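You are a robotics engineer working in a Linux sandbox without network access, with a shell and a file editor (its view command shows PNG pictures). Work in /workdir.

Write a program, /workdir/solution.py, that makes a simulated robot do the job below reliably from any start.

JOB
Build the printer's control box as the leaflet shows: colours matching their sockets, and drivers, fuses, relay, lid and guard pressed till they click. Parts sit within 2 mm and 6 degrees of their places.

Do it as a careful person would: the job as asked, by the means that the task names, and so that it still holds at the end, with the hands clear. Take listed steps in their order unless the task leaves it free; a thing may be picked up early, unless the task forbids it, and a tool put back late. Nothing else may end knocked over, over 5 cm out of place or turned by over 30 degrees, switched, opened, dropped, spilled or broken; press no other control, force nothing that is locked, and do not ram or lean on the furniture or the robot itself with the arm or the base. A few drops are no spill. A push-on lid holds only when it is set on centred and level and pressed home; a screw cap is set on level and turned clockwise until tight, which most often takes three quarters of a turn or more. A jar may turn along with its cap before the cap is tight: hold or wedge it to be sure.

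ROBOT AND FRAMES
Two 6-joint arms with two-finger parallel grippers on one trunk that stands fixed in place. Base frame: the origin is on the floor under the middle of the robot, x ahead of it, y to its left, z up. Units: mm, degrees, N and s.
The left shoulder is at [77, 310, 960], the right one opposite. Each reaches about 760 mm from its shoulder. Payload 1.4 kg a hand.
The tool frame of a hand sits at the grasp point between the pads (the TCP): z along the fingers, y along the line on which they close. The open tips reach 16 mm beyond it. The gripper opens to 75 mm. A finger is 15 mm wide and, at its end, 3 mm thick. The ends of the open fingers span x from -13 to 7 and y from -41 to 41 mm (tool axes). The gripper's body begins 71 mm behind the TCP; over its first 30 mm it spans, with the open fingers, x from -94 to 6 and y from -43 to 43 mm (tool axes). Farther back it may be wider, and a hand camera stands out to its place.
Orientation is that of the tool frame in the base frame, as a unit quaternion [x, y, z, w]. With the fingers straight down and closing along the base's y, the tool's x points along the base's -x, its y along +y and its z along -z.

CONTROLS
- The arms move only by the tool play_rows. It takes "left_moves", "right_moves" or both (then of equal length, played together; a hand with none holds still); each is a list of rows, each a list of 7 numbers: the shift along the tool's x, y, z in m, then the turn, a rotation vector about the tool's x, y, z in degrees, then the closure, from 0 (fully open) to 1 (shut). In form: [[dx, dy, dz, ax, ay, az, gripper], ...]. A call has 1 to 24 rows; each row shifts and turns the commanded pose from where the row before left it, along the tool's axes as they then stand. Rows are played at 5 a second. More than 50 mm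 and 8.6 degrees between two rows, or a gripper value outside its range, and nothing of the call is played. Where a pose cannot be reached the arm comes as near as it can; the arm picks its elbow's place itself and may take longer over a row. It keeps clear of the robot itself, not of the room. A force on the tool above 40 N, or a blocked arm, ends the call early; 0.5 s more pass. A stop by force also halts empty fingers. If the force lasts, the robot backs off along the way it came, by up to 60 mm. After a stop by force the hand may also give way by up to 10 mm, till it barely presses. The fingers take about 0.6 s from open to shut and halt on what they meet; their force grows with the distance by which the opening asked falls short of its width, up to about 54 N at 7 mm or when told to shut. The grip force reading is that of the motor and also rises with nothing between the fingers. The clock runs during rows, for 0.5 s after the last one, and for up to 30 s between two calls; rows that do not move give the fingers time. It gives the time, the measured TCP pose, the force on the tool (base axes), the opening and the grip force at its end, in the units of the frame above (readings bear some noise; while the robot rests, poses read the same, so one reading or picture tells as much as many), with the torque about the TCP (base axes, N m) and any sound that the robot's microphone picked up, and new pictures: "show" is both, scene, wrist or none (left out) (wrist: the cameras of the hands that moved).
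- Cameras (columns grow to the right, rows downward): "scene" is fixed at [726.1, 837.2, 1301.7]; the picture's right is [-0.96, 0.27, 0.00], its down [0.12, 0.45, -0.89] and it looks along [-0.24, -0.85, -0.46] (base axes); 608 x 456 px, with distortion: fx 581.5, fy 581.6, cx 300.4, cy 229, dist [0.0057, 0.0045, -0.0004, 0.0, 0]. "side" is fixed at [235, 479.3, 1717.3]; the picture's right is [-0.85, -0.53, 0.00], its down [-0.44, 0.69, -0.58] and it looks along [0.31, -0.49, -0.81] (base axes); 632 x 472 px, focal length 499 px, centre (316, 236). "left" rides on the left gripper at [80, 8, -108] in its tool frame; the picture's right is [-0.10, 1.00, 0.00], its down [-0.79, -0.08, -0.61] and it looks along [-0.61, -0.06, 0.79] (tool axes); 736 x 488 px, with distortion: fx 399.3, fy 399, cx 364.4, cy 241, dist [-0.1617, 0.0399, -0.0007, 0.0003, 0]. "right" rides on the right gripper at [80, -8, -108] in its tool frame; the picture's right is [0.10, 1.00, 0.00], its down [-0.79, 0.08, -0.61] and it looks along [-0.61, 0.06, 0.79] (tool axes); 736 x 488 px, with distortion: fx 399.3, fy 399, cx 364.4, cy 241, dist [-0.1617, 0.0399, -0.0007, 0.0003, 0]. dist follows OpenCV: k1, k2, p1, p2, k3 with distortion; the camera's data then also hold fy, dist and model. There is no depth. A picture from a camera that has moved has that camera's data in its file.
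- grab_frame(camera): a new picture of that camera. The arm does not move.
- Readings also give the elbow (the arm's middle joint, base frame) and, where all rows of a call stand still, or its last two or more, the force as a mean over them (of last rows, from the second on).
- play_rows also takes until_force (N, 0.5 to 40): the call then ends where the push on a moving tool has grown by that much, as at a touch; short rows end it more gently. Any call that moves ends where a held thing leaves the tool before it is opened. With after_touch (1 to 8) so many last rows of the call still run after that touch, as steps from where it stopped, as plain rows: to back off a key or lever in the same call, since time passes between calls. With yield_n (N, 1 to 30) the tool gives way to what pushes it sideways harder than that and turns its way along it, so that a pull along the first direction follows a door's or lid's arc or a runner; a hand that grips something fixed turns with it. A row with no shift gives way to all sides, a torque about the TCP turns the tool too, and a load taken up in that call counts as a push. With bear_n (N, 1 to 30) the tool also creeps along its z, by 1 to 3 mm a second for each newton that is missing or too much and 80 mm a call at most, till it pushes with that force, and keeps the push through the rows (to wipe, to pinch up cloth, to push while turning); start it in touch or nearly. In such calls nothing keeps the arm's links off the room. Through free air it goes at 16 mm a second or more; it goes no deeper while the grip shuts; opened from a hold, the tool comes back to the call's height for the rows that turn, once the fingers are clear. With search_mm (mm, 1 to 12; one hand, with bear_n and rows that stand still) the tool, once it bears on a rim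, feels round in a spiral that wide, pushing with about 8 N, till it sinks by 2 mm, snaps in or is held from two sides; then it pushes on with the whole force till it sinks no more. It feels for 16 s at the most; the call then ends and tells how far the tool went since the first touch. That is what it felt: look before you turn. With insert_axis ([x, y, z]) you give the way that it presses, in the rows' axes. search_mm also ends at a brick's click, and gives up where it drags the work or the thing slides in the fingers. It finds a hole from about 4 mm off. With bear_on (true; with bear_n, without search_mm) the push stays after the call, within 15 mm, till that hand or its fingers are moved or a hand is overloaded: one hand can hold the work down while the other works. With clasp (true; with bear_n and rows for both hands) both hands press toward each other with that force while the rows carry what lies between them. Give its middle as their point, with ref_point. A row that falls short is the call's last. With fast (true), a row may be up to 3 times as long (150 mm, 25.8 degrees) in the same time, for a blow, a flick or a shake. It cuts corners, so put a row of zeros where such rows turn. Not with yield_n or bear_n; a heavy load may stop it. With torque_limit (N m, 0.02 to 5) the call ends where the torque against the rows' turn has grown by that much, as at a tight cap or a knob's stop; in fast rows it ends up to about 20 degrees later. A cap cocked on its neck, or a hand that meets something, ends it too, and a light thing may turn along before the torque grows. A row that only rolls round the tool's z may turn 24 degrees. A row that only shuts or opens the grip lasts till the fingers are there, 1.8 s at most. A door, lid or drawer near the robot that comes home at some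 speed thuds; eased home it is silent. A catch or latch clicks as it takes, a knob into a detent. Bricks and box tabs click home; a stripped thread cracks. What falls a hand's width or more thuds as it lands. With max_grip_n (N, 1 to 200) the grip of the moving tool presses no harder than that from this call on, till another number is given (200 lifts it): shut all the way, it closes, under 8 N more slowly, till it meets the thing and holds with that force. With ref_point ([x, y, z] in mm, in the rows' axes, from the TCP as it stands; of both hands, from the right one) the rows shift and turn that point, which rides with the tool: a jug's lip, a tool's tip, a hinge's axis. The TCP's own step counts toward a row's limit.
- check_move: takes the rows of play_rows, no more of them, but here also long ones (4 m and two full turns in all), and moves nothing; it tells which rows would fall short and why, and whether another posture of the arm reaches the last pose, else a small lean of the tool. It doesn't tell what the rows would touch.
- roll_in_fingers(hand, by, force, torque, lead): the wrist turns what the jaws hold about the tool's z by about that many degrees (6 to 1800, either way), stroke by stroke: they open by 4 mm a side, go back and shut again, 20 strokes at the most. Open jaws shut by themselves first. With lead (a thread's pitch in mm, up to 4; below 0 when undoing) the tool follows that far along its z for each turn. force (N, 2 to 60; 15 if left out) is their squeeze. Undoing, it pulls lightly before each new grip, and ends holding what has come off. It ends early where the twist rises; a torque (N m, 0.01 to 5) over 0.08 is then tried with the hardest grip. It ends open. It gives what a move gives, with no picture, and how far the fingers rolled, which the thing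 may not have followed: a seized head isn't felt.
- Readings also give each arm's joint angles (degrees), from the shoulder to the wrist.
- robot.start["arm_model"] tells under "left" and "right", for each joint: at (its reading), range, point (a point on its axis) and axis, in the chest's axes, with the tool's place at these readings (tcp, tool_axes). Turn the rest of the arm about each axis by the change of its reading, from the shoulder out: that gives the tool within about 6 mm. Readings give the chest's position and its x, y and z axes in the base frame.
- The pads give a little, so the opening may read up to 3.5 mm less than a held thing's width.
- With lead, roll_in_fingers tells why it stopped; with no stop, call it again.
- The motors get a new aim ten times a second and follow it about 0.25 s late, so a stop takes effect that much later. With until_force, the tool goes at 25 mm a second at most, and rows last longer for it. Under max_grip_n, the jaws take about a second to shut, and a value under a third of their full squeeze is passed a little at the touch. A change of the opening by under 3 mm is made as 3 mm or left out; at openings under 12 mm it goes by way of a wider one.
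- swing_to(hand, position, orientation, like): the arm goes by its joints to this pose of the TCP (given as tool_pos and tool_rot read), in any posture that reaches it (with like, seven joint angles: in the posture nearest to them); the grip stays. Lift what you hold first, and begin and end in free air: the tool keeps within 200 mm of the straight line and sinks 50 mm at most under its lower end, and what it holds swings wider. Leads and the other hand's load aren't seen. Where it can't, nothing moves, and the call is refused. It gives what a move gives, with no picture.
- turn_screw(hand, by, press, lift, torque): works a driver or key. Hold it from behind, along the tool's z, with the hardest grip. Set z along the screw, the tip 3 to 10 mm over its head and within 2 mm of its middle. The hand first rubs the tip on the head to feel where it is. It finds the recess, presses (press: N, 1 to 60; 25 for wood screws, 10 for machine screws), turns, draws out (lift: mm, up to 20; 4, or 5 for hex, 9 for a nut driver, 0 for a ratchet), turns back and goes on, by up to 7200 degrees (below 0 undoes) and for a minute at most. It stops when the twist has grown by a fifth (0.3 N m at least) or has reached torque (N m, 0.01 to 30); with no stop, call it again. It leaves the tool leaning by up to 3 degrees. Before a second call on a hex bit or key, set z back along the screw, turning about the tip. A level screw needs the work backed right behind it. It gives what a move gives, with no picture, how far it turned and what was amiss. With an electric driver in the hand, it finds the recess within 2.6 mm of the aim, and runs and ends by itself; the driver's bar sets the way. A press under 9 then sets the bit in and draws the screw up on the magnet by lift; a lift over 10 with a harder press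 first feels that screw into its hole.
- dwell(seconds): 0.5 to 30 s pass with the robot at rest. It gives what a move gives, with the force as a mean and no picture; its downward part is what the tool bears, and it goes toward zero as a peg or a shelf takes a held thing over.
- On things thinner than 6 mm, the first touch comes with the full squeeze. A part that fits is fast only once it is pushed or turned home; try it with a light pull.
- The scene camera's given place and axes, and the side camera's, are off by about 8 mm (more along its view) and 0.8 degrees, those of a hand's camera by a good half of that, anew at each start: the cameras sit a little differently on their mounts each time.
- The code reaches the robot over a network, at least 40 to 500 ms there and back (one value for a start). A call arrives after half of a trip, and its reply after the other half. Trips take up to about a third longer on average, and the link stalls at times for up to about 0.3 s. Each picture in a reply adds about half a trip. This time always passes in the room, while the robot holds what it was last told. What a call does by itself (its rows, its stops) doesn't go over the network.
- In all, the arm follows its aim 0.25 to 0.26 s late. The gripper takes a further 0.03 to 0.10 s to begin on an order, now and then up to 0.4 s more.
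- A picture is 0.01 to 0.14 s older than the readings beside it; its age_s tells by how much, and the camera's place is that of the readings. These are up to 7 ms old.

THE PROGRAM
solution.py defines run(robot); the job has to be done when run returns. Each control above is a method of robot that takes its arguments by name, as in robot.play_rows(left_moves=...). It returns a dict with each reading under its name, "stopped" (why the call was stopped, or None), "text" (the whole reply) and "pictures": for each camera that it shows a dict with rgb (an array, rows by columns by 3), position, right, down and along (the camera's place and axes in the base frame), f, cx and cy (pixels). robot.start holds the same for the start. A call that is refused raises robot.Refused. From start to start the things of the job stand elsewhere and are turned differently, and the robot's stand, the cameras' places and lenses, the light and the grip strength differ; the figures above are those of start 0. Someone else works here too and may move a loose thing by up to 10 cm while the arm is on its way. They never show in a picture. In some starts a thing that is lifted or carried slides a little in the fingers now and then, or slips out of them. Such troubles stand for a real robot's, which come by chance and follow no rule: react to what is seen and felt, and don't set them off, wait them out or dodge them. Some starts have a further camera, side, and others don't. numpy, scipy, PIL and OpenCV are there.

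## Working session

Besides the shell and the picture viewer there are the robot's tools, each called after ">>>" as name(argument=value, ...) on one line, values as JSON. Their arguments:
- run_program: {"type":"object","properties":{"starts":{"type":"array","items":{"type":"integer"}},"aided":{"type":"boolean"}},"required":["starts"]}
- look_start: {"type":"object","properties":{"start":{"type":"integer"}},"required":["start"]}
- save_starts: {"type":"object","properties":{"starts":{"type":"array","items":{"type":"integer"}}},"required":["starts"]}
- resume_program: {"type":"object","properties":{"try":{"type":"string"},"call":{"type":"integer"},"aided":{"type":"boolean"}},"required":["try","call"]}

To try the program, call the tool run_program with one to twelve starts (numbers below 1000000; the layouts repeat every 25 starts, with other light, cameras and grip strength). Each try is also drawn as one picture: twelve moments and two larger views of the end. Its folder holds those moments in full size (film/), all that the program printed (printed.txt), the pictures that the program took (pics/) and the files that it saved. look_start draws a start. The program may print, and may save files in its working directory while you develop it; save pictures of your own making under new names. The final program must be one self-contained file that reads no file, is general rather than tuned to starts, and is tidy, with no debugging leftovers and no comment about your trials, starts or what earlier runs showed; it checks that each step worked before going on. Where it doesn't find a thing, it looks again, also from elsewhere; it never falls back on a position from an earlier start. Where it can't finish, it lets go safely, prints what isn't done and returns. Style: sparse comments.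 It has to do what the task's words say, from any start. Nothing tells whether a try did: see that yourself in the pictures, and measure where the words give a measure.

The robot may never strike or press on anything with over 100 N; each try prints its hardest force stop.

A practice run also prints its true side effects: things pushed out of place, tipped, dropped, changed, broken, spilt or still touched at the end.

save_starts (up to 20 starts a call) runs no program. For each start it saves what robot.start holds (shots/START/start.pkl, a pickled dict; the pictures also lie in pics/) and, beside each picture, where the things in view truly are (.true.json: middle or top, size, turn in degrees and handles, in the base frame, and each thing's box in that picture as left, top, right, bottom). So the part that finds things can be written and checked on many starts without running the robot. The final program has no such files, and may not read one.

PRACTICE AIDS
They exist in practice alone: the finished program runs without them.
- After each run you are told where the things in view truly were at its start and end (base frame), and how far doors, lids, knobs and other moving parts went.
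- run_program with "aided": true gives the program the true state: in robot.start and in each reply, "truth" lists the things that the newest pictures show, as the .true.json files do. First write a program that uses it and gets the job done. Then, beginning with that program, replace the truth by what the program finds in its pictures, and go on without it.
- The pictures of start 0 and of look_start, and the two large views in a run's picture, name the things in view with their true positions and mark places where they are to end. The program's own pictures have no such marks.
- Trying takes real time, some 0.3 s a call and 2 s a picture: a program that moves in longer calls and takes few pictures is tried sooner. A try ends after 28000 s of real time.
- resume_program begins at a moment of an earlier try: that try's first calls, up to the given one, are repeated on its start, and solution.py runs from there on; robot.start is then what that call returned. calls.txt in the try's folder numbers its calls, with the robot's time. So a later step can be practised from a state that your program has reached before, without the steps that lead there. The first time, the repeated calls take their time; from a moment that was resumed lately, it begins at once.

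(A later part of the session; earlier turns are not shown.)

View /workdir/v/a.png

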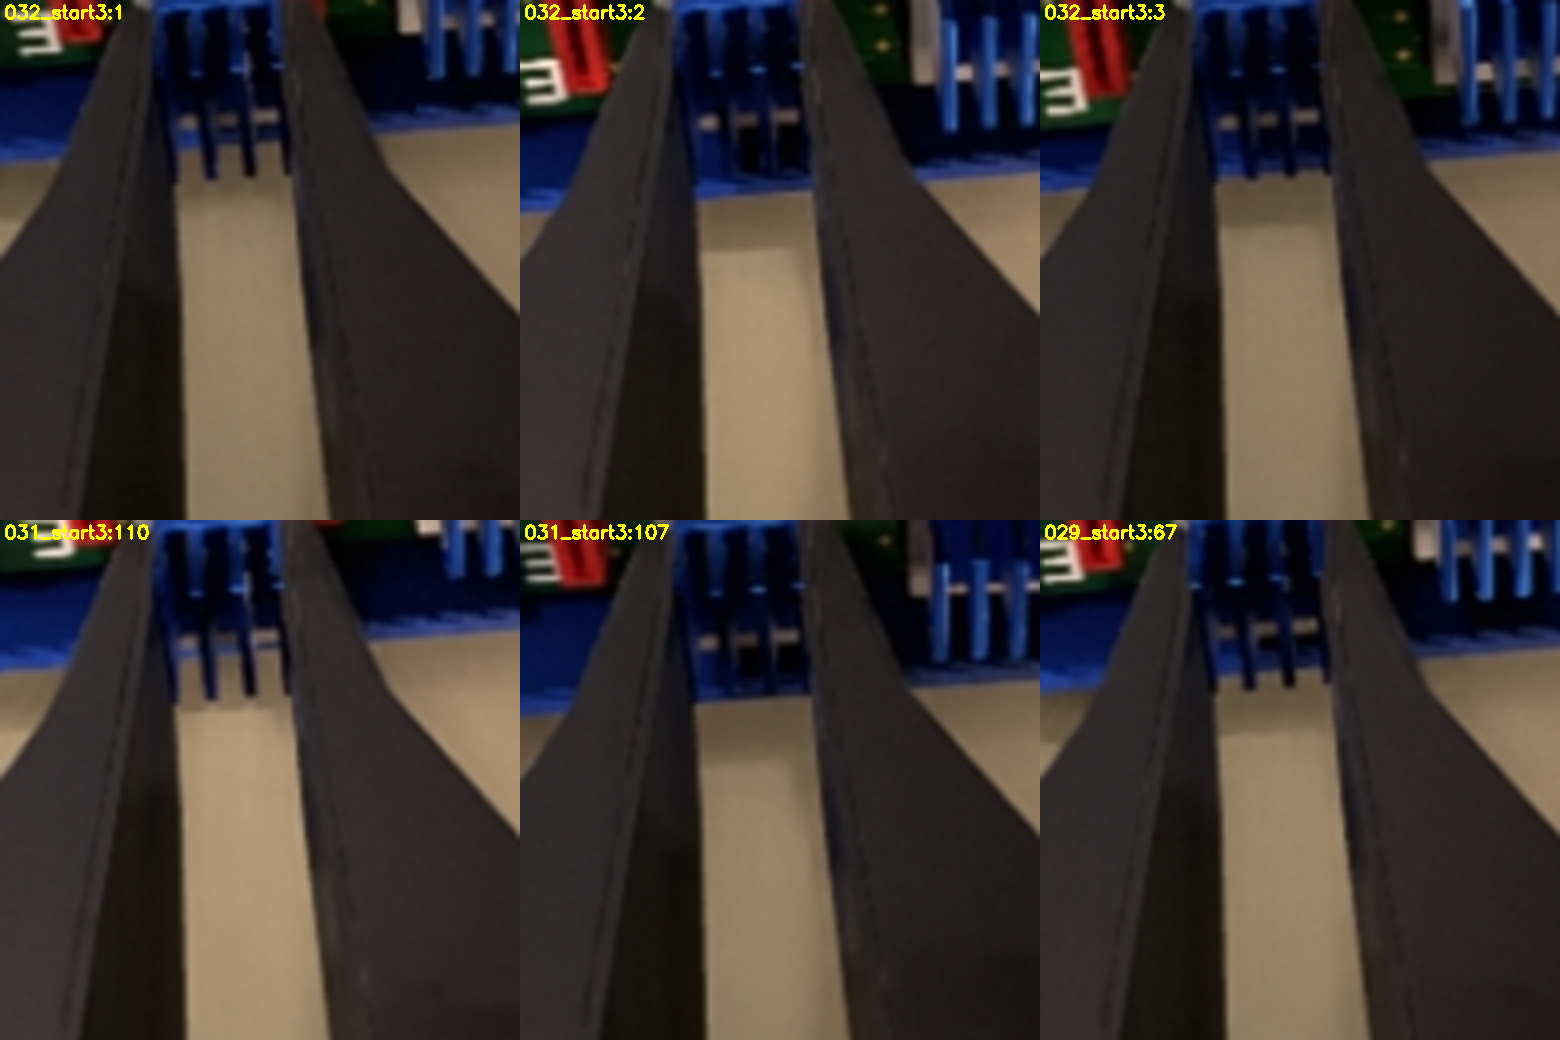

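```bash
cd /workdir; wc -l src/*.py; cat src/g_job.py
```

```text
  175 src/a_geom.py
  279 src/b_vision.py
  114 src/c_parts.py
  277 src/d_world.py
  209 src/e_arm.py
  185 src/f_find.py
  614 src/g_job.py
 1853 total
# ---------------------------------------------------------------- the job

HAND, SPREADS = hand_points()
SQUARE = (0, 90, 180, 270)
TIP = np.array([0., 0, 16])
GIVE = .12  # mm that an arm sinks by its readings, but not in truth, for a newton
RELEASE = 6  # by how much the fingers open to leave a part
STATIONS = [np.array([x, y, TABLE]) for x, ys in ((440, (280, 30, -230, -450)), (570, (-480, -220, 40, 300)),
                                                  (360, (280, 0, -300)), (450, (500, -600))) for y in ys]


class Hopeless(Exception):
    pass


class Missing(Trouble):
    def __init__(self, thing, why='is not where it was'):
        super().__init__('the %s %s' % (thing.name, why))
        self.thing = thing


def hold(point, yaw, tilt):
    R = aim(yaw, tilt)
    return pose(np.asarray(point, float) - R @ PINCH, R)


def grips(middle, across_x, across_y, heights, offsets=(0,)):
    """Grips on a block. Across each axis it has a width and a cost; the first height is the best."""
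    return [(flat(*middle, z, yaw) @ pose((offset, 0, 0)), width, cost + 3 * abs(offset) + 6 * k)
            for yaw, (width, cost) in zip(SQUARE, 2 * [across_y, across_x])
            for k, z in enumerate(heights) for offset in offsets]


def tilt_of(T):
    return np.degrees(np.arctan2(-T[..., 2, 0], -T[..., 2, 2]))


def outline(model):
    """Points all round a model's lower side."""
    ring = model.corners[ConvexHull(model.corners[:, :2]).vertices]
    P = np.vstack([np.linspace(a, b, 2 + int(np.linalg.norm(b - a) / 8)) for a, b in zip(ring, np.roll(ring, 1, 0))])
    return np.vstack([P * [1, 1, 0], P * [.5, .5, 0], model.corners])


class Plan:
    """An arm, its tool's pose in the part's frame, the width that it grips, its opening and where the part goes."""

    def __init__(self, arm, grasp, width, opening, place):
        self.arm, self.grasp, self.width, self.opening, self.place = arm, grasp, width, opening, place


class Job:
    def __init__(self, robot):
        self.robot = robot
        self.left, self.right = self.arms = [Arm(robot, 'left'), Arm(robot, 'right')]
        walls = [(flat(x, s * 46.5, 16, yaw), 3, abs(x) / 5)
                 for x in range(-48, 49, 16) for s in (1, -1) for yaw in (0, 180)]
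        walls += [(flat(s * 60.4, y, 16, yaw), 3, 3 + abs(y) / 5)
                  for y in (-17, 0, 20) for s in (1, -1) for yaw in (90, 270)]
        self.case = Thing('case', case_model(), BLUE, 1, walls, .5)
        self.board = Thing('board', board_model(), GREEN, 1, grips((2, -9), (20, 0), (13, 8), [17]), .48)
        self.board.goes_on(self.case, flat(0, -.1, 11.85), 6.5, False)
        model, ways = driver_model(), grips((0, 0), (12, 0), (13, 25), [17])
        self.drivers = [Thing('driver %d' % (k + 1), model, BLUE, 1, ways, .5, 4).goes_on(self.board, flat(x, y, 3.1), 7.2)
                        for k, (x, y) in enumerate(DRIVER_SOCKETS)]
        # The last socket lies outside the pegs: a push there tips the board till its corner meets the floor.
        self.drivers[-1].lean = pose((.2, .8, 0), rot(np.radians([-8.2, 2.7, 0])))
        ways = grips((0, 0), (6.3, 0), (19, 25), [15.5])
        self.fuses = [Thing(name, fuse_model(colour), colour, 2, ways, .61, 4.5).goes_on(self.board, flat(x, y, 2.5), 7.7)
                      for (name, (x, y)), colour in zip(FUSE_SOCKETS.items(), (RED, YELLOW))]
        for fuse in self.fuses:
            fuse.span = 0
        ways = grips((0, 0), (15.2, 0), (19, 6), [18, 14.5], (0, 3, -3))
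        ways += [(pose((0, 0, 11.25), spin(0, side)), 22.5, 30) for side in (90, -90)]
        self.relay = Thing('relay', relay_model(), BLUE, 2, ways, .48, 9).goes_on(self.board, flat(*RELAY_SOCKET, 2.6), 7.6)
        self.lid = Thing('lid', lid_model(), ORANGE, 2, grips((0, 0), (52, 0), (52, 25), [36]))
        self.lid.goes_on(self.case, flat(0, 0, 17), 5).span = 42
        self.fan = Thing('fan', fan_model(), None, 4, grips((0, 0), (40, 0), (40, 0), [7.3]), .47, 3.5)
        self.fan.goes_on(self.lid, flat(0, 0, 38.9), 16.5, False)
        self.guard = Thing('guard', guard_model(), None, 4, grips((0, 0), (40, 0), (40, 0), [7]), .6, 3.5)
        self.guard.goes_on(self.lid, flat(0, 0, 48.9), 6.5)
        self.trays = [Thing('tray', tray_model(), SLATE, 2) for _ in range(2)]
        self.todo = [self.board, *self.drivers, *self.fuses, self.relay, self.lid, self.fan, self.guard]
        self.world = World(self.arms, [self.case, *self.todo, *self.trays])
        self.finder = Finder(self.world, self.trays)
        self.parked, self.busy, self.holders, self.attempt, self.failed = set(), self.left, [], None, []

    # -- getting about

    def terrain(self, without=()):
        return Terrain(self.world, self.trays, without)

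    def load(self, arm):
        return next((t for t in self.world.things if t.parent is arm), None)

    def in_hand(self, part):
        return inv(part.parent.tool()) @ self.world.where(part)

    def underside(self, arm):
        """Points under a hand and what it holds, in the tool's frame."""
        part = self.load(arm)
        return np.vstack([HAND + SPREADS * arm.width] + ([xf(self.in_hand(part), outline(part.model))] if part else []))

    def park(self, arm):
        if arm not in self.parked:
            side = np.sign(arm.kin.base[1])
            self.cross(arm, hold((270, side * 400, 950), side * 20, 0))
            self.parked.add(arm)

    def travel(self, arm, goal, **options):
        self.park(self.right if arm is self.left else self.left)
        if arm in self.parked:
            arm.sync(arm.cmd)
        self.parked.discard(arm)
        self.busy = arm
        self.cross(arm, goal, **options)

    def cross(self, arm, goal, **options):
        """Go up, across at the lowest level that is clear, and down."""
        terrain, start = self.terrain(), arm.tool()
        points = np.vstack([self.underside(arm), HAND + SPREADS * 75 * (1 - options.get('closure', arm.closure))])
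        for level in min(start[2, 3], goal[2, 3]) + np.arange(0, 200, 8):
            A, B = (raised(T, max(0, level - T[2, 3])) for T in (start, goal))
            up, down = arm.line(start, A), arm.line(B, goal)
            qs = np.linspace(up[-1], down[0], 50)
            if terrain.room(arm.kin.tool(qs + self.world.error(arm, qs)), points).min() > 15:
                break
        arm.glide(np.vstack([up, qs, down]), **options)

    # -- searching

    def landmarks(self, arm, but=()):
        eye = self.world.locate(arm)[0][:3, 3]
        return [t for t in self.world.things if t not in but and t.T is not None and t.parent is None
                and np.linalg.norm(self.world.where(t)[:3, 3] - eye) < 230 + 2.5 * t.model.half.max()]

    def scan(self, point, distance, turn):
        """Look at a point past the fingertips with the best placed hand; returns that arm, or None."""
        for arm in sorted(self.arms, key=lambda a: abs(a.kin.base[1] - point[1]) + 1000 * bool(self.load(a))):
            radial = np.degrees(np.arctan2(*(point - arm.kin.base)[1::-1]))
            for tilt, more in ((5, 0), (-5, 0), (12, 0), (-15, 0), (20, 0), (28, 10), (35, 40)):
                R = aim(radial + turn, tilt)
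                goal = pose(point - R @ (arm.mount[:3, 3] + (distance + more) * unit(np.array([-.4, 0, 1]))), R)
                if arm.kin.slack(arm.solve(goal)) > 2:
                    self.travel(arm, goal, show=True, closure=arm.closure * bool(self.load(arm)))
                    arm.look(also=self.landmarks(arm))
                    return arm
        return None

    def inspect(self, thing, point):
        """Look closely, and from other sides, till it is clear whether and how the thing lies at a point."""
        failures = evidence = 0
        for distance, turn in ((235, 0), (195, 0), (195, 40), (195, -40)):
            arm = self.scan(point, distance + .6 * thing.model.half.max(), turn)
            if arm is None:
                continue
            if thing.T is None:
                spots = [p for p in self.finder.spots(arm, arm.last, thing) if np.linalg.norm(p - point) < 50]
                if not spots:
                    return
                point = min(spots, key=lambda p: np.linalg.norm(p - point))
            else:
                point = xf(thing.T, thing.model.centre)
            before, lead = thing.T, self.finder.identify(arm, arm.last, thing, point)
            if lead is None:
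                failures, evidence = failures + 1, 0
            else:
                evidence = lead + evidence * (before is not None and apart(thing, before, thing.T) < 30)
            if failures == 2 or evidence > 12:
                return

    def search(self, near=None):
        """Look over the table, first about a point, till every thing is found."""
        things = sorted(self.world.things, key=lambda t: (t in self.trays, t.model.half.max() < 30, t is self.case))
        for turn, self.finder.lenience in ((0, 0), (30, .04), (-30, .08)):
            points = STATIONS[:] if near is None else [near, *sorted(STATIONS, key=lambda p: np.linalg.norm(p - near))]
            tried = []
            while points and (wanted := [t for t in things if t.T is None]):
                point = points.pop(0)
                arm = self.scan(point, 360, turn)
                if arm is None:
                    continue
                for tray in [t for t in wanted if t in self.trays][:1]:
                    if self.finder.find_tray(arm, arm.last, tray) and abs(tray.T[0, 3] - 20 - point[0]) > 20:
                        points.insert(0, tray.T[:3, 3] - [20, 0, 0])
                leads = [(t, p) for t in wanted if t not in self.trays for p in self.finder.spots(arm, arm.last, t)]
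                for thing, spot in leads:
                    taken = any((np.abs(xf(inv(t.T), spot) - t.model.centre) < t.model.half + 10).all()
                                for t in wanted if t.T is not None and t not in self.trays)
                    again = any(model is thing.model and np.linalg.norm(spot - p) < 15 for model, p in tried)
                    unlikely = not turn and thing not in (self.case, self.relay) and (spot[:2] > (640, 530)).any()
                    if thing.T is None and not (taken or again or unlikely):
                        tried.append((thing.model, spot))
                        self.inspect(thing, spot)
        if any(t.T is None for t in things):
            raise Hopeless('not found: ' + ', '.join(t.name for t in things if t.T is None))

    # -- planning

    def strain(self, arm, T):
        """What it costs to work with the tool at these poses; infinite beyond the reach."""
        q = arm.solve(T)
        slack = arm.kin.slack(q)
        tilt = tilt_of(T)
        cost = np.abs(tilt - 6) / 2 + np.maximum(14 - slack, 0) * 1.5 + np.interp(q[..., 2], (0, 52, 58), (90, 3.6, 0))
        cost += 1.5 * np.maximum(np.abs(tilt - 6) - 42, 0) + np.maximum(np.abs(q[..., 0]) - 50, 0)
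        for bad in self.failed:
            off = np.linalg.norm((T - bad)[..., :3, :], axis=-2)
            cost = cost + 12 * ((off[..., 3] < 20) & (off[..., :3].max(-1) < .3))
        return np.where((slack > 3) & (np.abs(T[..., 2, 1]) < .2) & (T[..., 2, 2] < -.5), cost, np.inf)

    def grasps(self, arm, part):
        """The ways in which the arm can take a part, or holds it: tool poses in its frame, widths, openings, costs."""
        if part.parent is arm:
            return (np.array([a]) for a in (inv(self.in_hand(part)), part.plan.width, part.plan.opening, 0))
        tilts = np.arange(-180, 180, 3)
        grasps = np.concatenate([frame @ hold((0, 0, 0), 0, tilts) for frame, _, _ in part.grips])
        widths, costs = np.repeat([g[1:] for g in part.grips], len(tilts), 0).T
        tools, terrain = self.world.where(part) @ grasps, self.terrain()
        costs = costs + self.strain(arm, tools)
        grasps, tools, widths, costs = (a[np.isfinite(costs)] for a in (grasps, tools, widths, costs))
        rooms = [terrain.room(tools, HAND + SPREADS * (widths + gap)[:, None, None]) for gap in (6, 9, 12, 17)]
        narrow = np.min(rooms[2:], 0) < np.minimum(np.min(rooms[:2], 0) - 1, 1)
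        room = np.where(narrow, np.min(rooms[:2], 0), np.min(rooms[2:], 0))
        lift = np.clip(2.6 - room, 0, part.lift)
        grasps[:, :3, 3] += lift[:, None] * self.world.where(part)[2, :3]
        hidden = self.terrain([part]).room(tools, np.linspace(arm.mount[:3, 3], PINCH, 24)[:-2]) < 0
        costs += 3 * lift + 6 * np.maximum(2.6 - room - lift, 0) + 40 * hidden + 15 * narrow
        return (a[room + lift > .8] for a in (grasps, widths, widths + np.where(narrow, 9, 17), costs))

    def plan(self, part, places, costs=0, tilts=(-58, 58)):
        """The cheapest way to take a part and bring it to one of these places, or None."""
        terrain, held, best = self.terrain([part]), part.parent in self.arms, (np.inf, None)
        costs = np.broadcast_to(costs, len(places))
        for arm in [part.parent] if held else self.arms:
            grasps, widths, openings, extra = self.grasps(arm, part)
            x, y, z = np.einsum('pi,gij->jgp', places[:, 2, :3], grasps[:, :3, :3])
            tilt = np.degrees(np.arctan2(-x, -z))
            g, p = np.nonzero((np.abs(y) < (.19 if held else .06)) & (tilts[0] < tilt) & (tilt < tilts[1]))
            bound = extra[g] + costs[p] + np.abs(tilt[g, p] - 6) / 2
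            for k in np.array_split(np.argsort(bound), len(bound) // 1000 + 1):
                if not len(k) or bound[k[0]] >= best[0]:
                    break
                tools = places[p[k]] @ grasps[g[k]]
                total = extra[g[k]] + costs[p[k]] + self.strain(arm, tools)
                i = np.flatnonzero(total < best[0])
                i = i[terrain.room(tools[i], HAND + SPREADS * (widths[g[k[i]], None, None] + RELEASE)) > 2 - 3 * held]
                if len(i):
                    j = k[i[total[i].argmin()]]
                    best = total[i].min(), Plan(arm, grasps[g[j]], widths[g[j]], openings[g[j]], places[p[j]])
        return best[1]

    def seats(self, part):
        return self.world.where(part.base) @ part.seat @ flat(0, 0, 0, np.arange(part.turns) * 360 / part.turns) @ part.lean

    def least_tilt(self, arm, places, point, yaws):
        """For each place of the case, the least tilt at which the arm reaches a point of it."""
        tilts = np.arange(0, 41, 2)
        q = arm.solve(places[:, None, None] @ hold(point, np.array(yaws)[:, None], tilts))
        return np.where((arm.kin.slack(q) > 10) & (q[..., 2] > 50), tilts, 60).min((1, 2))

    def awkwardness(self, places):
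        """How badly the arms have to stretch or twist to fill the case at these places."""
        turn = np.abs(wrap(np.degrees(np.arctan2(places[:, 1, 0], places[:, 0, 0])) + 100))
        needs = [self.least_tilt(self.left, places, (x, 21, 32), [90]) for x in (-36, 36)]
< truncated lines 275-310 >
... @ [R for R, _ in turns]).reshape(-1, 3, 3)
        cost = np.tile([cost for _, cost in turns], 24)
        origins = -R @ part.model.centre - np.outer(((part.model.corners - part.model.centre) @ R[:, 2].T).min(0), UP)
        places, costs = [np.empty((0, 4, 4))], [[]]
        for arm, reach in itertools.product(self.arms, (320, 420)):
            out, chosen = (spots - arm.kin.base)[:, :2], []
            far = np.linalg.norm(out, axis=1)
            for k in np.argsort(np.abs(far - reach) + np.abs(out[:, 1]) / 5):
                if len(chosen) < 4 and all(np.linalg.norm(spots[k] - spots[j]) > 40 for j in chosen):
                    chosen.append(k)
                    feet_away = -R[:, :2, 2] @ unit(out[k])
                    places.append(pose(spots[k] + origins, R))
                    costs.append(cost + np.where(cost < 200, 0, 100 * (1 - feet_away) + abs(far[k] - 420) / 4))
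        return np.concatenate(places), np.concatenate(costs)

    # -- handling

    def take(self, part, plan):
        arm, world, part.plan = plan.arm, self.world, plan
        if part.parent is arm:
            return
        planned = world.where(part)
        self.attempt = planned @ plan.grasp
        for height in (65, 24, 3):
            goal = raised(world.where(part) @ plan.grasp, height) @ pose((0, 0, -.4 * height * (height > 3)))
            if height == 65:
                self.travel(arm, goal, show=True, closure=0)
            else:
                arm.move(goal, speed=8 if height == 3 else 20, show=True, closure=1 - plan.opening / 75)
            seen = arm.look(part, also=self.landmarks(arm, [part, *self.trays]))[0]
            if not (seen or seen is None and height < 65):
                raise Missing(part)
            moved = inv(planned) @ world.where(part)
            if height == 65 and (angle(moved) > 12 or np.linalg.norm(moved[:3, 3]) > 25):
                raise Trouble('the %s lies elsewhere' % part.name)
        goal = world.where(part) @ plan.grasp
        arm.creep(goal, PINCH, (1, .7, .7), (1, 1.5, 1.5))
        if np.linalg.norm(xf(goal, PINCH) - xf(arm.tool(), PINCH)) > 3.5:
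            raise Missing(part)
        arm.grip(0, 60 if part.clicks else 40)
        widest = np.ptp(part.model.corners @ plan.grasp[:3, 1]) if part.clicks else plan.width
        if not plan.width - 3.5 < arm.width < min(widest, plan.width + 3) + 2.5:
            arm.grip(plan.opening)
            raise Missing(part)
        plan.width = max(plan.width, arm.width)
        # The pads centre the part and set it square to themselves.
        off = untwist(pose(-PINCH) @ inv(arm.tool()) @ world.where(part) @ plan.grasp @ pose(PINCH)) * [1, 0, 1, 0, 1, 0]
        held = arm.tool() @ pose(PINCH) @ twist(off) @ pose(-PINCH) @ inv(plan.grasp)
        world.put(part, inv(world.locate(arm)[0]) @ held, .35, .7, arm)
        world.unsettle(part, .3)
        arm.rise(22, show=True)
        self.check_hold(part)

    def check_hold(self, part, landmarks=()):
        """Look how a part sits in the fingers; it may have slid or dropped."""
        arm = part.parent
        self.world.unsettle(part, .06)
        if arm.look(part, also=landmarks)[0] is False or arm.width < part.plan.width - 3.5:
            raise Missing(part)

    def let_go(self, part, opening, onto=None):
        arm = part.parent
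        arm.grip(min(opening, 75))
        self.world.attach(part, onto)
        arm.rise(40, show=True)

    def set_down(self, part):
        """Put a held part on the table or a tray, and see where it comes to rest."""
        arm, place = part.parent, part.plan.place
        self.attempt = place @ inv(self.in_hand(part))
        self.travel(arm, raised(self.attempt, 20), show=True)
        self.check_hold(part, self.landmarks(arm))
        goal = raised(place, 6) @ inv(self.in_hand(part))
        arm.move(goal, speed=8)
        arm.creep(goal, xf(self.in_hand(part), part.model.centre), (2.5, 2.5, 2), (1.5, 1.5, 3), tries=8)
        arm.sink((self.world.where(part) - place)[2, 3] + 1.5)
        arm.relax()
        self.let_go(part, part.plan.opening)
        self.finder.settle(part, part.T, (self.finder.floor(part.T[:3, 3]), 0))
        if not arm.look(part)[0]:
            raise Missing(part)

    def gap(self, part, seat):
        """Where the part is, seen from its seat."""
        return inv(self.world.where(part.base) @ seat) @ self.world.where(part)

    def aside(self, part, seat, offset):
        return np.linalg.norm(self.gap(part, seat)[:2, 3] - part.lean[:2, 3] / 2 - offset)

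    def line_up(self, part, seat, offset):
        """Bring a held part just over its seat."""
        arm, world = part.parent, self.world
        touch, degrees = part.depth + angle(part.lean) / 6, (.8, .8, min(.6, 15 / part.model.half[0]))

        def goal(height):
            place = world.where(part.base) @ seat @ pose((*offset, 0)) @ part.lean
            return raised(place, touch + height) @ inv(self.in_hand(part))

        def check(may_hide=True):
            self.check_hold(part)
            world.unsettle(part.base, .03)
            seen = world.track(arm, arm.last, part.base)
            if part is self.lid and not may_hide:
                seen = world.track(arm, arm.last, self.board) or seen
            if not (seen or may_hide and seen is None):
                raise Missing(part.base)

        if np.linalg.norm(self.gap(part, seat)[:3, 3]) > touch + 20:
            if part.model.half[0] > 30:
                # A broad part hides its seat, so the first look is from beside it.
                terrain, points = self.terrain(), self.underside(arm)
                peeks = [goal(height) @ pose((0, side * 1.3 * part.model.half[0], 0)) for height in (40, 70) for side in (1, -1)]
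                self.travel(arm, min(peeks, key=lambda T: (terrain.room(T, points) < 12, arm.solve(T)[2] < 40,
                                                           np.linalg.norm((T - arm.tool())[:3, 3]))), show=True)
                check(False)
            self.travel(arm, goal(25), show=True)
            check(part.model.half[0] > 30)
        arm.move(goal(9), speed=12, show=True)
        check()
        for _ in range(5):
            there = arm.creep(goal(-1.2), self.in_hand(part)[:3, 3], (.5, .35, 2.5), degrees, 6.2)
            before = self.gap(part, seat)
            if before[2, 3] < touch + 1:
                if self.aside(part, seat, offset) < 1.1 or before[2, 3] < part.depth - 2.5:
                    break
                arm.rise(7)
            check()
            if there and np.abs((before - self.gap(part, seat))[:2, 3]).max() < .35:
                break

    def push_home(self, part, seat, offset=None):
        """Lower and press a part that is lined up. False if it only rests on the rim."""
        arm, world, point = part.parent, self.world, self.in_hand(part)[:3, 3]
        arm.clicked = False
        arm.sink(self.gap(part, seat)[2, 3] - part.depth + 1)
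        if offset and self.aside(part, seat, offset) > 1.9 and self.gap(part, seat)[2, 3] > part.depth - 2.5:
            return False
        heights = []
        for force in (3, 7, 11, 15, 18, 21, 24, 27) if part.clicks else (1.5, 2.5, 3, 4, 4, 4, 5, 5):
            pressing = arm.press(force, point, -(world.where(part.base) @ seat @ part.lean)[:3, 2])
            heights.append(self.gap(part, seat)[2, 3] + GIVE * force)
            if not pressing or (arm.clicked if part.clicks else heights[-1] < 1 and force > 2):
                break
        arm.relax()
        world.strain(arm, force / 2)
        world.unsettle(part, .3)
        world.unsettle(part.base, .3)
        if arm.clicked or not part.clicks:
            return arm.clicked or heights[-1] < max(part.depth - 3.5, heights[0] - 2.2)
        world.unsettle(part, 1)
        self.check_hold(part)
        world.track(arm, arm.last, part.base)
        return xf(self.gap(part, seat), part.model.feet)[:, 2].max() < part.depth - 2.2

    def lift_off(self, part, seat):
        """Raise a part off the rim. If the board comes up with it, it was in: both go back, and the answer is False."""
        arm, board = part.parent, self.board
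        arm.rise(6, show=True)
        if part.base is not board:
            return True
        self.world.loosen(board, (.5, .5, 4), (4, 4, .5))
        arm.look(self.case, board)
        lifted = ((board.T - board.seat) @ seat)[2, 3] > 3
        self.world.put(board, board.seat, .5, .4, self.case)
        if lifted:
            arm.rise(-6)
            self.push_home(part, seat)
        return not lifted

    def thumb(self, arm, part, seat, turn):
        """Press a part along its own axis with the fingertips; if it is cocked, on its higher side."""
        world, gap = self.world, self.gap(part, seat)
        most = np.minimum(.45 * part.model.half[:2], 5)
        height = max(P[:, 2].max() for P, _, _ in part.model.solids if np.ptp(P[:, 1]) > 9)
        top = xf(world.where(part), (*part.grips[0][0][:2, 3] + np.clip(35 * gap[2, :2], -most, most), height))
        goal = pose(top - turn @ TIP, turn)
        arm.move(raised(goal, 6), speed=10, closure=1 - part.span / 75)
        arm.creep(goal, TIP, (.8, .6, 2), (2, 2, 3), 4)
        arm.sink(xf(arm.tool(), TIP)[2] - top[2] + 1)
        for force in (4, 10, 16, 21, 25, 28) if part.clicks else (2, 4):
            if not arm.press(force, TIP, -(world.where(part.base) @ seat @ part.lean @ gap)[:3, 2]) or arm.clicked:
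                break
        arm.relax()
        world.unsettle(part.base, .5)
        arm.rise(30, show=True, closure=0)

    def is_home(self, arm, part, seat):
        """Look at a part that has been let go on its seat."""
        doubt = (.3, .5) if arm.clicked else ((.7, .7, 2), (3, 3, 1))
        self.world.put(part, raised(seat, 0 if arm.clicked else 1), *doubt, part.base)
        seen = arm.look(part.base, part)[1]
        gap = self.gap(part, seat)
        return arm.clicked if part.clicks else seen and np.abs(gap[:3, 3]).max() < 1.5 and angle(gap) < 3

    def insert(self, part):
        arm, world, self.attempt = part.parent, self.world, None
        seats = part.seat @ flat(0, 0, 0, np.arange(part.turns) * 360 / part.turns)
        seat = min(seats, key=lambda S: angle(inv(world.where(part.base) @ S) @ part.plan.place))
        for offset in 3 * [(0, 0)] + [(0, 1), (0, -1), (.7, 0), (-.7, 0), (0, 2), (0, -2)]:
            self.line_up(part, seat, offset)
            if self.push_home(part, seat, offset) or not self.lift_off(part, seat):
                break
        else:
            raise Hopeless('the %s does not go in' % part.name)
        turn = arm.tool()[:3, :3]
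        self.let_go(part, part.plan.width + RELEASE, part.base)
        for presses in range(4):
            if self.is_home(arm, part, seat):
                return
            if presses < 3:
                self.thumb(arm, part, seat, turn)
        raise Hopeless('the %s does not go home' % part.name)

    def fetch(self, part):
        """Get a part into a grip with which it can be seated; stand it up or turn it first where need be."""
        for _ in range(5):
            plan = self.plan(part, self.seats(part), tilts=(-16, 38))
            if not plan and part in self.fuses:
                plan = self.plan(part, self.seats(part))
                if not plan:
                    break
            if plan:
                return self.take(part, plan)
            self.shift(part, *self.rests(part))
        raise Hopeless('there is no way to bring the %s to its place' % part.name)

    def shift(self, part, places, costs):
        """Move a thing to the best of these places."""
        plan = self.plan(part, places, costs)
        if plan is None:
            raise Missing(part, 'cannot be moved from where it seems to be')
        self.take(part, plan)
        self.set_down(part)

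    def place_case(self):
        """Bring the case to where both arms can work in it."""
        for _ in range(4):
            places = self.case_places()
            costs = self.awkwardness(places)
            now = np.inf if self.case.parent else self.awkwardness(self.world.where(self.case)[None])[0]
            if now < costs.min() + 8:
                return
            self.shift(self.case, places[costs < now], 4 * costs[costs < now])

    # -- the whole job

    def recover(self, trouble):
        """Get clear and forget what is not where it was; returns the point at which to look for it."""
        arm, world = self.busy, self.world
        if self.attempt is not None:
            self.failed.append(self.attempt)
        lost = world.bottom(trouble.thing) if isinstance(trouble, Missing) else self.load(arm)
        arm.move(raised(arm.tool(), max(0, TABLE + 90 - arm.tool()[2, 3])), speed=10)
        if lost is None:
            return None
        if lost.parent is arm and arm.width > 1.5:
            for much in (.3, 3):
                world.unsettle(lost, much)
                if arm.width > lost.plan.width - 3.5 and arm.look(lost)[0]:
                    return None
            self.give_up_hold(arm)
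        point = np.r_[world.where(lost)[:2, 3], TABLE]
        lost.T = lost.parent = None
        return point

    def give_up_hold(self, arm):
        """Lower whatever the hand holds onto a free spot, by touch, and let it go."""
        part = self.load(arm)
        plan = self.plan(part, *self.rests(part))
        if plan:
            self.travel(arm, raised(plan.place, 20) @ inv(self.in_hand(part)))
        arm.touch_down()
        self.let_go(part, part.plan.opening)

    def install(self, part):
        near = None
        for _ in range(8):
            try:
                self.search(near)
                self.holders = self.holders or [fuse.T[:3, 3] for fuse in self.fuses]
                if part is self.board and part.parent is None:
                    self.place_case()
                self.fetch(part)
                return self.insert(part)
            except Trouble as trouble:
                print('Again with the %s: %s.' % (part.name, trouble))
                near = self.recover(trouble)
        raise Hopeless('too many mishaps with the ' + part.name)

    def build(self):
        for arm in self.arms:
            for _ in range(2):
                self.world.calibrate(arm, arm.view)
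            arm.sync()
        while self.todo:
            self.install(self.todo[0])
            self.todo.pop(0)

    def withdraw(self):
        for arm in self.arms:
            if self.load(arm):
                self.give_up_hold(arm)
        for arm in self.arms:
            self.park(arm)


def run(robot):
    job = Job(robot)
    for step in (job.build, job.withdraw):
        try:
            step()
        except (Hopeless, Trouble, robot.Refused) as trouble:
            print('Stopped: %s.' % trouble)
    print('Not done: ' + ', '.join(part.name for part in job.todo) if job.todo else 'The control box is built.')
```

```bash
cd /workdir; sed -n 268,316p src/g_job.py; cat src/e_arm.py
```

```text
        return np.max(needs, 0) + .2 * np.sum(needs, 0) + turn / 10 + np.maximum(turn - 40, 0)

    def case_places(self):
        """Places for the case on the bare table between the trays, as near the front as it goes."""
        terrain = self.terrain([self.case])
        middles = np.array([self.world.where(tray)[:3, 3] for tray in self.trays])
        rim = outline(self.case.model) * [1.13, 1.16, 0]
        places = []
        for yaw in np.arange(0, 360, 7.5):
            depth = (np.abs(spin(2, yaw)[0, :2]) * self.case.model.half[:2]).sum()
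            x, y = np.meshgrid(middles[:, 0].mean() - 105 + depth + np.arange(0, 130, 10),
                               np.arange(*np.sort(middles[:, 1]) + [200, -200], 6))
            T = pose(np.stack([x, y, 0 * x + TABLE], -1), spin(2, yaw))
            free = terrain.under(xf(T, rim)).max(-1) < TABLE + 1
            places += [row[ok][0] for row, ok in zip(T, free) if ok.any()]
        return np.reshape(places, (-1, 4, 4))

    def rests(self, part):
        """Places to set a part down and their costs: on its feet if possible, else ready to be stood up."""
        terrain, small = self.terrain([part]), part.model.half.max() < 15
        grid = np.mgrid[-130:131:20, -65:66:13, 4:5].reshape(3, -1).T
        spots = np.vstack([xf(self.world.where(tray), grid) for tray in self.trays])
        radius = 29 if small else np.linalg.norm(part.model.half[:2]) + 4
        around = np.c_[np.vstack([disc(0, 0, r, 24) for r in np.linspace(0, radius, 6)]), np.zeros(144)]
        spots = spots[terrain.under(spots[:, None] + around).max(1) < TRAY + 1.5]
        for holder in self.holders:
            spots = spots[np.linalg.norm(spots - holder, axis=1) > radius + 16]
        feet = part.model.feet.max(0)
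        steady = .65 * np.degrees(np.arctan2(feet[[1, 0]], part.model.centre[2])) * small
        turns = [(spin(axis, lean), abs(lean) * 2.5) for axis in (0, 1) for lean in range(-24, 25, 3)
                 if abs(lean) <= steady[axis]]
        turns += [(spin(axis, side + lean), 200 + abs(lean))
                  for axis in (0, 1) for side in (90, -90) for lean in range(-30, 31, 10) if small]
        R = (spin(2, np.arange(0, 360, 15))[:, None] @ [R for R, _ in turns]).reshape(-1, 3, 3)
        cost = np.tile([cost for _, cost in turns], 24)
        origins = -R @ part.model.centre - np.outer(((part.model.corners - part.model.centre) @ R[:, 2].T).min(0), UP)
        places, costs = [np.empty((0, 4, 4))], [[]]
        for arm, reach in itertools.product(self.arms, (320, 420)):
            out, chosen = (spots - arm.kin.base)[:, :2], []
            far = np.linalg.norm(out, axis=1)
            for k in np.argsort(np.abs(far - reach) + np.abs(out[:, 1]) / 5):
                if len(chosen) < 4 and all(np.linalg.norm(spots[k] - spots[j]) > 40 for j in chosen):
                    chosen.append(k)
                    feet_away = -R[:, :2, 2] @ unit(out[k])
                    places.append(pose(spots[k] + origins, R))
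                    costs.append(cost + np.where(cost < 200, 0, 100 * (1 - feet_away) + abs(far[k] - 420) / 4))
        return np.concatenate(places), np.concatenate(costs)

    # -- handling
# ---------------------------------------------------------------- moving a soft arm

class Trouble(Exception):
    pass


class Arm:
    """q holds the joint angles as read and cmd as commanded; goals are true poses of the tool."""
    STIFFNESS = np.radians([80, 80, 80, 14, 10, 10])

    def __init__(self, robot, name):
        self.robot, self.name, self.kin = robot, name, Kinematics(robot.start, name)
        self.world = self.slot = self.seen_at = self.last = None
        self.lash, self.closure, self.q, self.clicked = 0., 0., self.kin.q0, False
        self.drag = np.zeros((2, 6))
        self.shapes = {}
        self.read(robot.start, False)
        self.view = View(robot.start['pictures'][name])
        self.mount = inv(self.kin.tool(self.q)) @ self.view.given
        self.cmd = self.q

    def shape(self):
        opening = round(self.width * 2) / 2
        if opening not in self.shapes:
            self.shapes[opening] = hand_model(opening)
        return self.shapes[opening]

    def read(self, reply, pictures=True):
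        picture = reply.get('pictures', {}).get(self.name) if pictures else None
        self.view = View(picture) if picture else None
        key = self.name + '_'
        if self.view:
            T = self.view.given @ inv(self.mount)
        else:
            T = pose(reply[key + 'tool_pos'], Rotation.from_quat(reply[key + 'tool_rot']).as_matrix())
        q = self.kin.joints(T)
        self.lash, self.q = np.clip(self.lash + (q[0] - self.q[0]) / .2, -1, 1), q
        self.width = reply[key + 'grip_width']
        self.force = np.array(reply.get(key + 'mean force', reply[key + 'ft_force']), float)
        self.clicked |= any(line.startswith('heard') and ('snap' in line or 'click' in line)
                            for line in reply['text'].split('\n'))

    def sync(self, q=None):
        """Make the commanded pose known again by giving it outright."""
        q = self.q if q is None else q
        T = self.kin.tool(q)
        reply = self.robot.swing_to(hand=self.name, position=T[:3, 3].tolist(), like=np.insert(q, 2, 0).tolist(),
                                    orientation=Rotation.from_matrix(T[:3, :3]).as_quat().tolist())
        self.cmd = q
        self.read(reply)

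    def play(self, commands, still=0, show=False, closure=None, **options):
        """Command these joint angles, one set a row."""
        self.closure = self.closure if closure is None else closure
        path = [self.cmd]
        for q in commands:
            step = inv(self.kin.tool(path[-1])) @ self.kin.tool(q)
            count = int(max(np.linalg.norm(step[:3, 3]) / 45, angle(step) / 7.8)) + 1
            path += list(np.linspace(path[-1], q, count + 1)[1:])
        path = np.array(path + [path[-1]] * still)
        T = self.kin.tool(path)
        steps = untwist(inv(T[:-1]) @ T[1:]) * np.repeat([.001, 180 / np.pi], 3)
        rows = np.c_[np.where(np.abs(steps) < 1e-9, 0, steps), np.full(len(steps), self.closure)].tolist()
        for i in range(0, len(rows), 24):
            last = dict(show='wrist') if show and i + 24 >= len(rows) else {}
            reply = self.robot.play_rows(**{self.name + '_moves': rows[i:i + 24]}, **options, **last)
            self.read(reply)
            if reply['stopped'] or 'out of reach' in reply['text']:
                self.sync()
                raise Trouble('the %s arm was stopped: %s' % (self.name, reply['stopped'] or 'out of reach'))
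        self.cmd = path[-1]

    def look(self, *things, also=()):
        """Track these things in a fresh picture; those in also only serve as landmarks."""
        if self.view is None:
            self.play([], 1, show=True)
        self.last, self.view = self.view, None
        self.world.age(self)
        for thing in also:
            self.world.track(self, self.last, thing, False)
        return [self.world.track(self, self.last, thing) for thing in things]

    def tool(self):
        return self.world.where(self)

    def solve(self, T, straightest=1):
        """The joint readings at which the tool is truly at T."""
        true = q = self.kin.joints(T, straightest)
        for _ in range(2):
            q = true - self.world.error(self, q)
        return q

    def friction(self, q, way):
        """How far the command has to lead each joint to keep it moving that way."""
        w = xf(self.kin.tool(q), self.kin.wrist) - self.kin.base
        band = np.array([.4, .55 - .2 * way[1] + .0026 * np.hypot(w[0], w[1]), .95, .9, .9, .9])
        return way * (band + np.where(way > 0, *self.drag))

    def follow(self, qs, show=False, still=3, closure=None, **options):
        """Lead the joints along these readings against their friction, then let them rest."""
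        qs = np.array([self.q, *qs])
        ahead = np.arange(len(qs) - 1)
        commands = []
        for i in ahead:
            rest = qs[min(i + 5, len(qs) - 1)] - qs[max(min(i, len(qs) - 6), 0)]
            commands.append(qs[i + 1] + self.friction(qs[i + 1], np.sign(rest) * (np.abs(rest) > .12)))
        self.play(commands + [commands[-1]] * still + [qs[-1]], 1, show, closure, **options)

    def line(self, A, B):
        """Readings along a straight line, as far as the arm reaches."""
        return self.solve(between(A, B, np.linspace(0, 1, 16)), 12)

    def glide(self, qs, speed=28, **options):
        """Pass through these readings at about speed mm a row, easing in and out."""
        qs = np.vstack([self.q, np.clip(qs, *self.kin.limits.T + [[3], [-3]])])
        T = self.kin.tool(qs)
        steps = untwist(inv(T[:-1]) @ T[1:]).reshape(-1, 2, 3)
        ends = np.cumsum([0, *(np.linalg.norm(steps, axis=2) * [1, 260]).max(1) + 1e-6])
        left, marks = 0., []
        while left < ends[-1] - .2 or not marks:
            marks.insert(0, ends[-1] - left)
            left += min(speed, 1 + .9 * left, 6 + .5 * (ends[-1] - left))
        self.follow(np.array([np.interp(marks, ends, q) for q in qs.T]).T, **options)

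    def move(self, goal, **options):
        self.glide(self.line(self.tool(), goal), **options)

    def rise(self, height, **options):
        self.move(raised(self.tool(), height), speed=8, **options)

    def nudge(self, dq, show=False):
        """Pulse the joints on by dq and learn their friction from how far they got."""
        q, way = self.q, np.sign(dq)
        rows = 2 if np.abs(dq).max() < .6 else 4
        self.play([q + dq + self.friction(q, way)] * rows + [q + dq], 1, show)
        short = np.clip((dq - (self.q - q)) * way, -.4, .4)
        stuck = np.abs(self.q - q) < .03
        for side, moved in enumerate((way > 0, way < 0)):
            self.drag[side] += moved * np.where(stuck, np.maximum(.6 * short, .1), .5 * short)
        self.drag = np.clip(self.drag, -.6, .8)

    def creep(self, goal, point, mm, degrees, rise=0., tries=14):
        """Bring a point of the tool within mm (x, y, height) of its place at goal, or rise mm above it.

        With a rise, it aims so that lowering the shoulder alone sets the point on its place, and it ends
        if the point gets there by itself. x and y are along and across the fingers' plane.
        """
        self.drag *= .6
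        if self.kin.slack(self.solve(goal)) < -4:
            raise Trouble('a pose is out of reach')
        for attempt in range(tries + 1):
            T = self.tool()
            level = np.c_[np.cross(goal[:3, 1], UP), goal[:3, 1], UP].T
            A = np.kron(np.eye(2), level @ T[:3, :3]) @ adjoint(pose(-point))
            J = A @ self.kin.jacobian(self.q + self.world.error(self, self.q))
            miss = np.r_[level @ (xf(goal, point) - xf(T, point)), level @ rotvec(goal[:3, :3] @ T[:3, :3].T)]
            W = np.eye(6)
            if rise:
                if miss[2] > -.3 * rise:
                    return False
                W[:2, 2] = -J[:2, 1] / J[2, 1]
            miss = W @ miss + rise * np.eye(6)[2]
            scale = 1 / np.r_[mm, np.radians(degrees)] / (1 + max(0, attempt - 6) * .12)
            J, miss = scale[:, None] * (W @ J), scale * miss
            if np.abs(miss).max() < 1 or attempt == tries:
                return np.abs(miss).max() < 1
            best, caution = (np.inf, None), .004 if attempt < 6 else .02
            for chosen in itertools.product((0, 1), repeat=6):
                K = J * chosen
                noise = (K * K).sum(0)
                dq = np.linalg.solve(K.T @ K + np.diag(caution * noise + .01), K.T @ miss)
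                cost = ((miss - K @ dq) ** 2).sum() + noise @ (.06 ** 2 + caution * dq ** 2)
                if any(chosen) and cost < best[0]:
                    best = cost, dq
            self.nudge(best[1] * min(1, 2.5 / np.abs(best[1]).max()))

    def grip(self, opening, force=None, show=False):
        options = {} if force is None else dict(max_grip_n=force)
        self.play([], 5 if force else 3, show, 1 - opening / 75, **options)

    def sink(self, mm):
        """Lower the hand by the shoulder alone."""
        dq = np.eye(6)[1] * mm / -(self.tool()[2, :3] @ self.kin.jacobian(self.q)[:3, 1])
        self.play([self.q + self.friction(self.q, np.sign(dq)) + dq * share for share in (.3, .6, 1, 1)], 2)

    def touch_down(self):
        """Lower the hand till it, or what it holds, meets something."""
        down = np.r_[-.004 * self.kin.tool(self.cmd)[2, :3], 0, 0, 0, self.closure].tolist()
        for _ in range(5):
            reply = self.robot.play_rows(**{self.name + '_moves': [down] * 15}, until_force=5)
            self.read(reply)
            if reply['stopped'] or 'touch' in reply['text']:
                break
        self.sync()

    def press(self, force, point, way):
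        """Lead the joints so that a point of the tool pushes that way with this force. False if the arm balks."""
        J, way = self.kin.jacobian(self.q), way @ self.tool()[:3, :3]
        turns = np.sign(np.linalg.lstsq(J, np.r_[way, 0, 0, 0], rcond=None)[0]) * [0, 1, 1, 1, 0, 0]
        lead = way @ (adjoint(pose(-point)) @ J)[:3] * force * (180 / np.pi / 1000) / self.STIFFNESS
        goal = self.q + lead + .7 * self.friction(self.q, turns)
        try:
            self.play([(self.cmd + goal) / 2, goal], 3)
        except Trouble:
            return False
        return True

    def relax(self, **options):
        self.play([(self.cmd + self.q) / 2, self.q], 2, **options)
```

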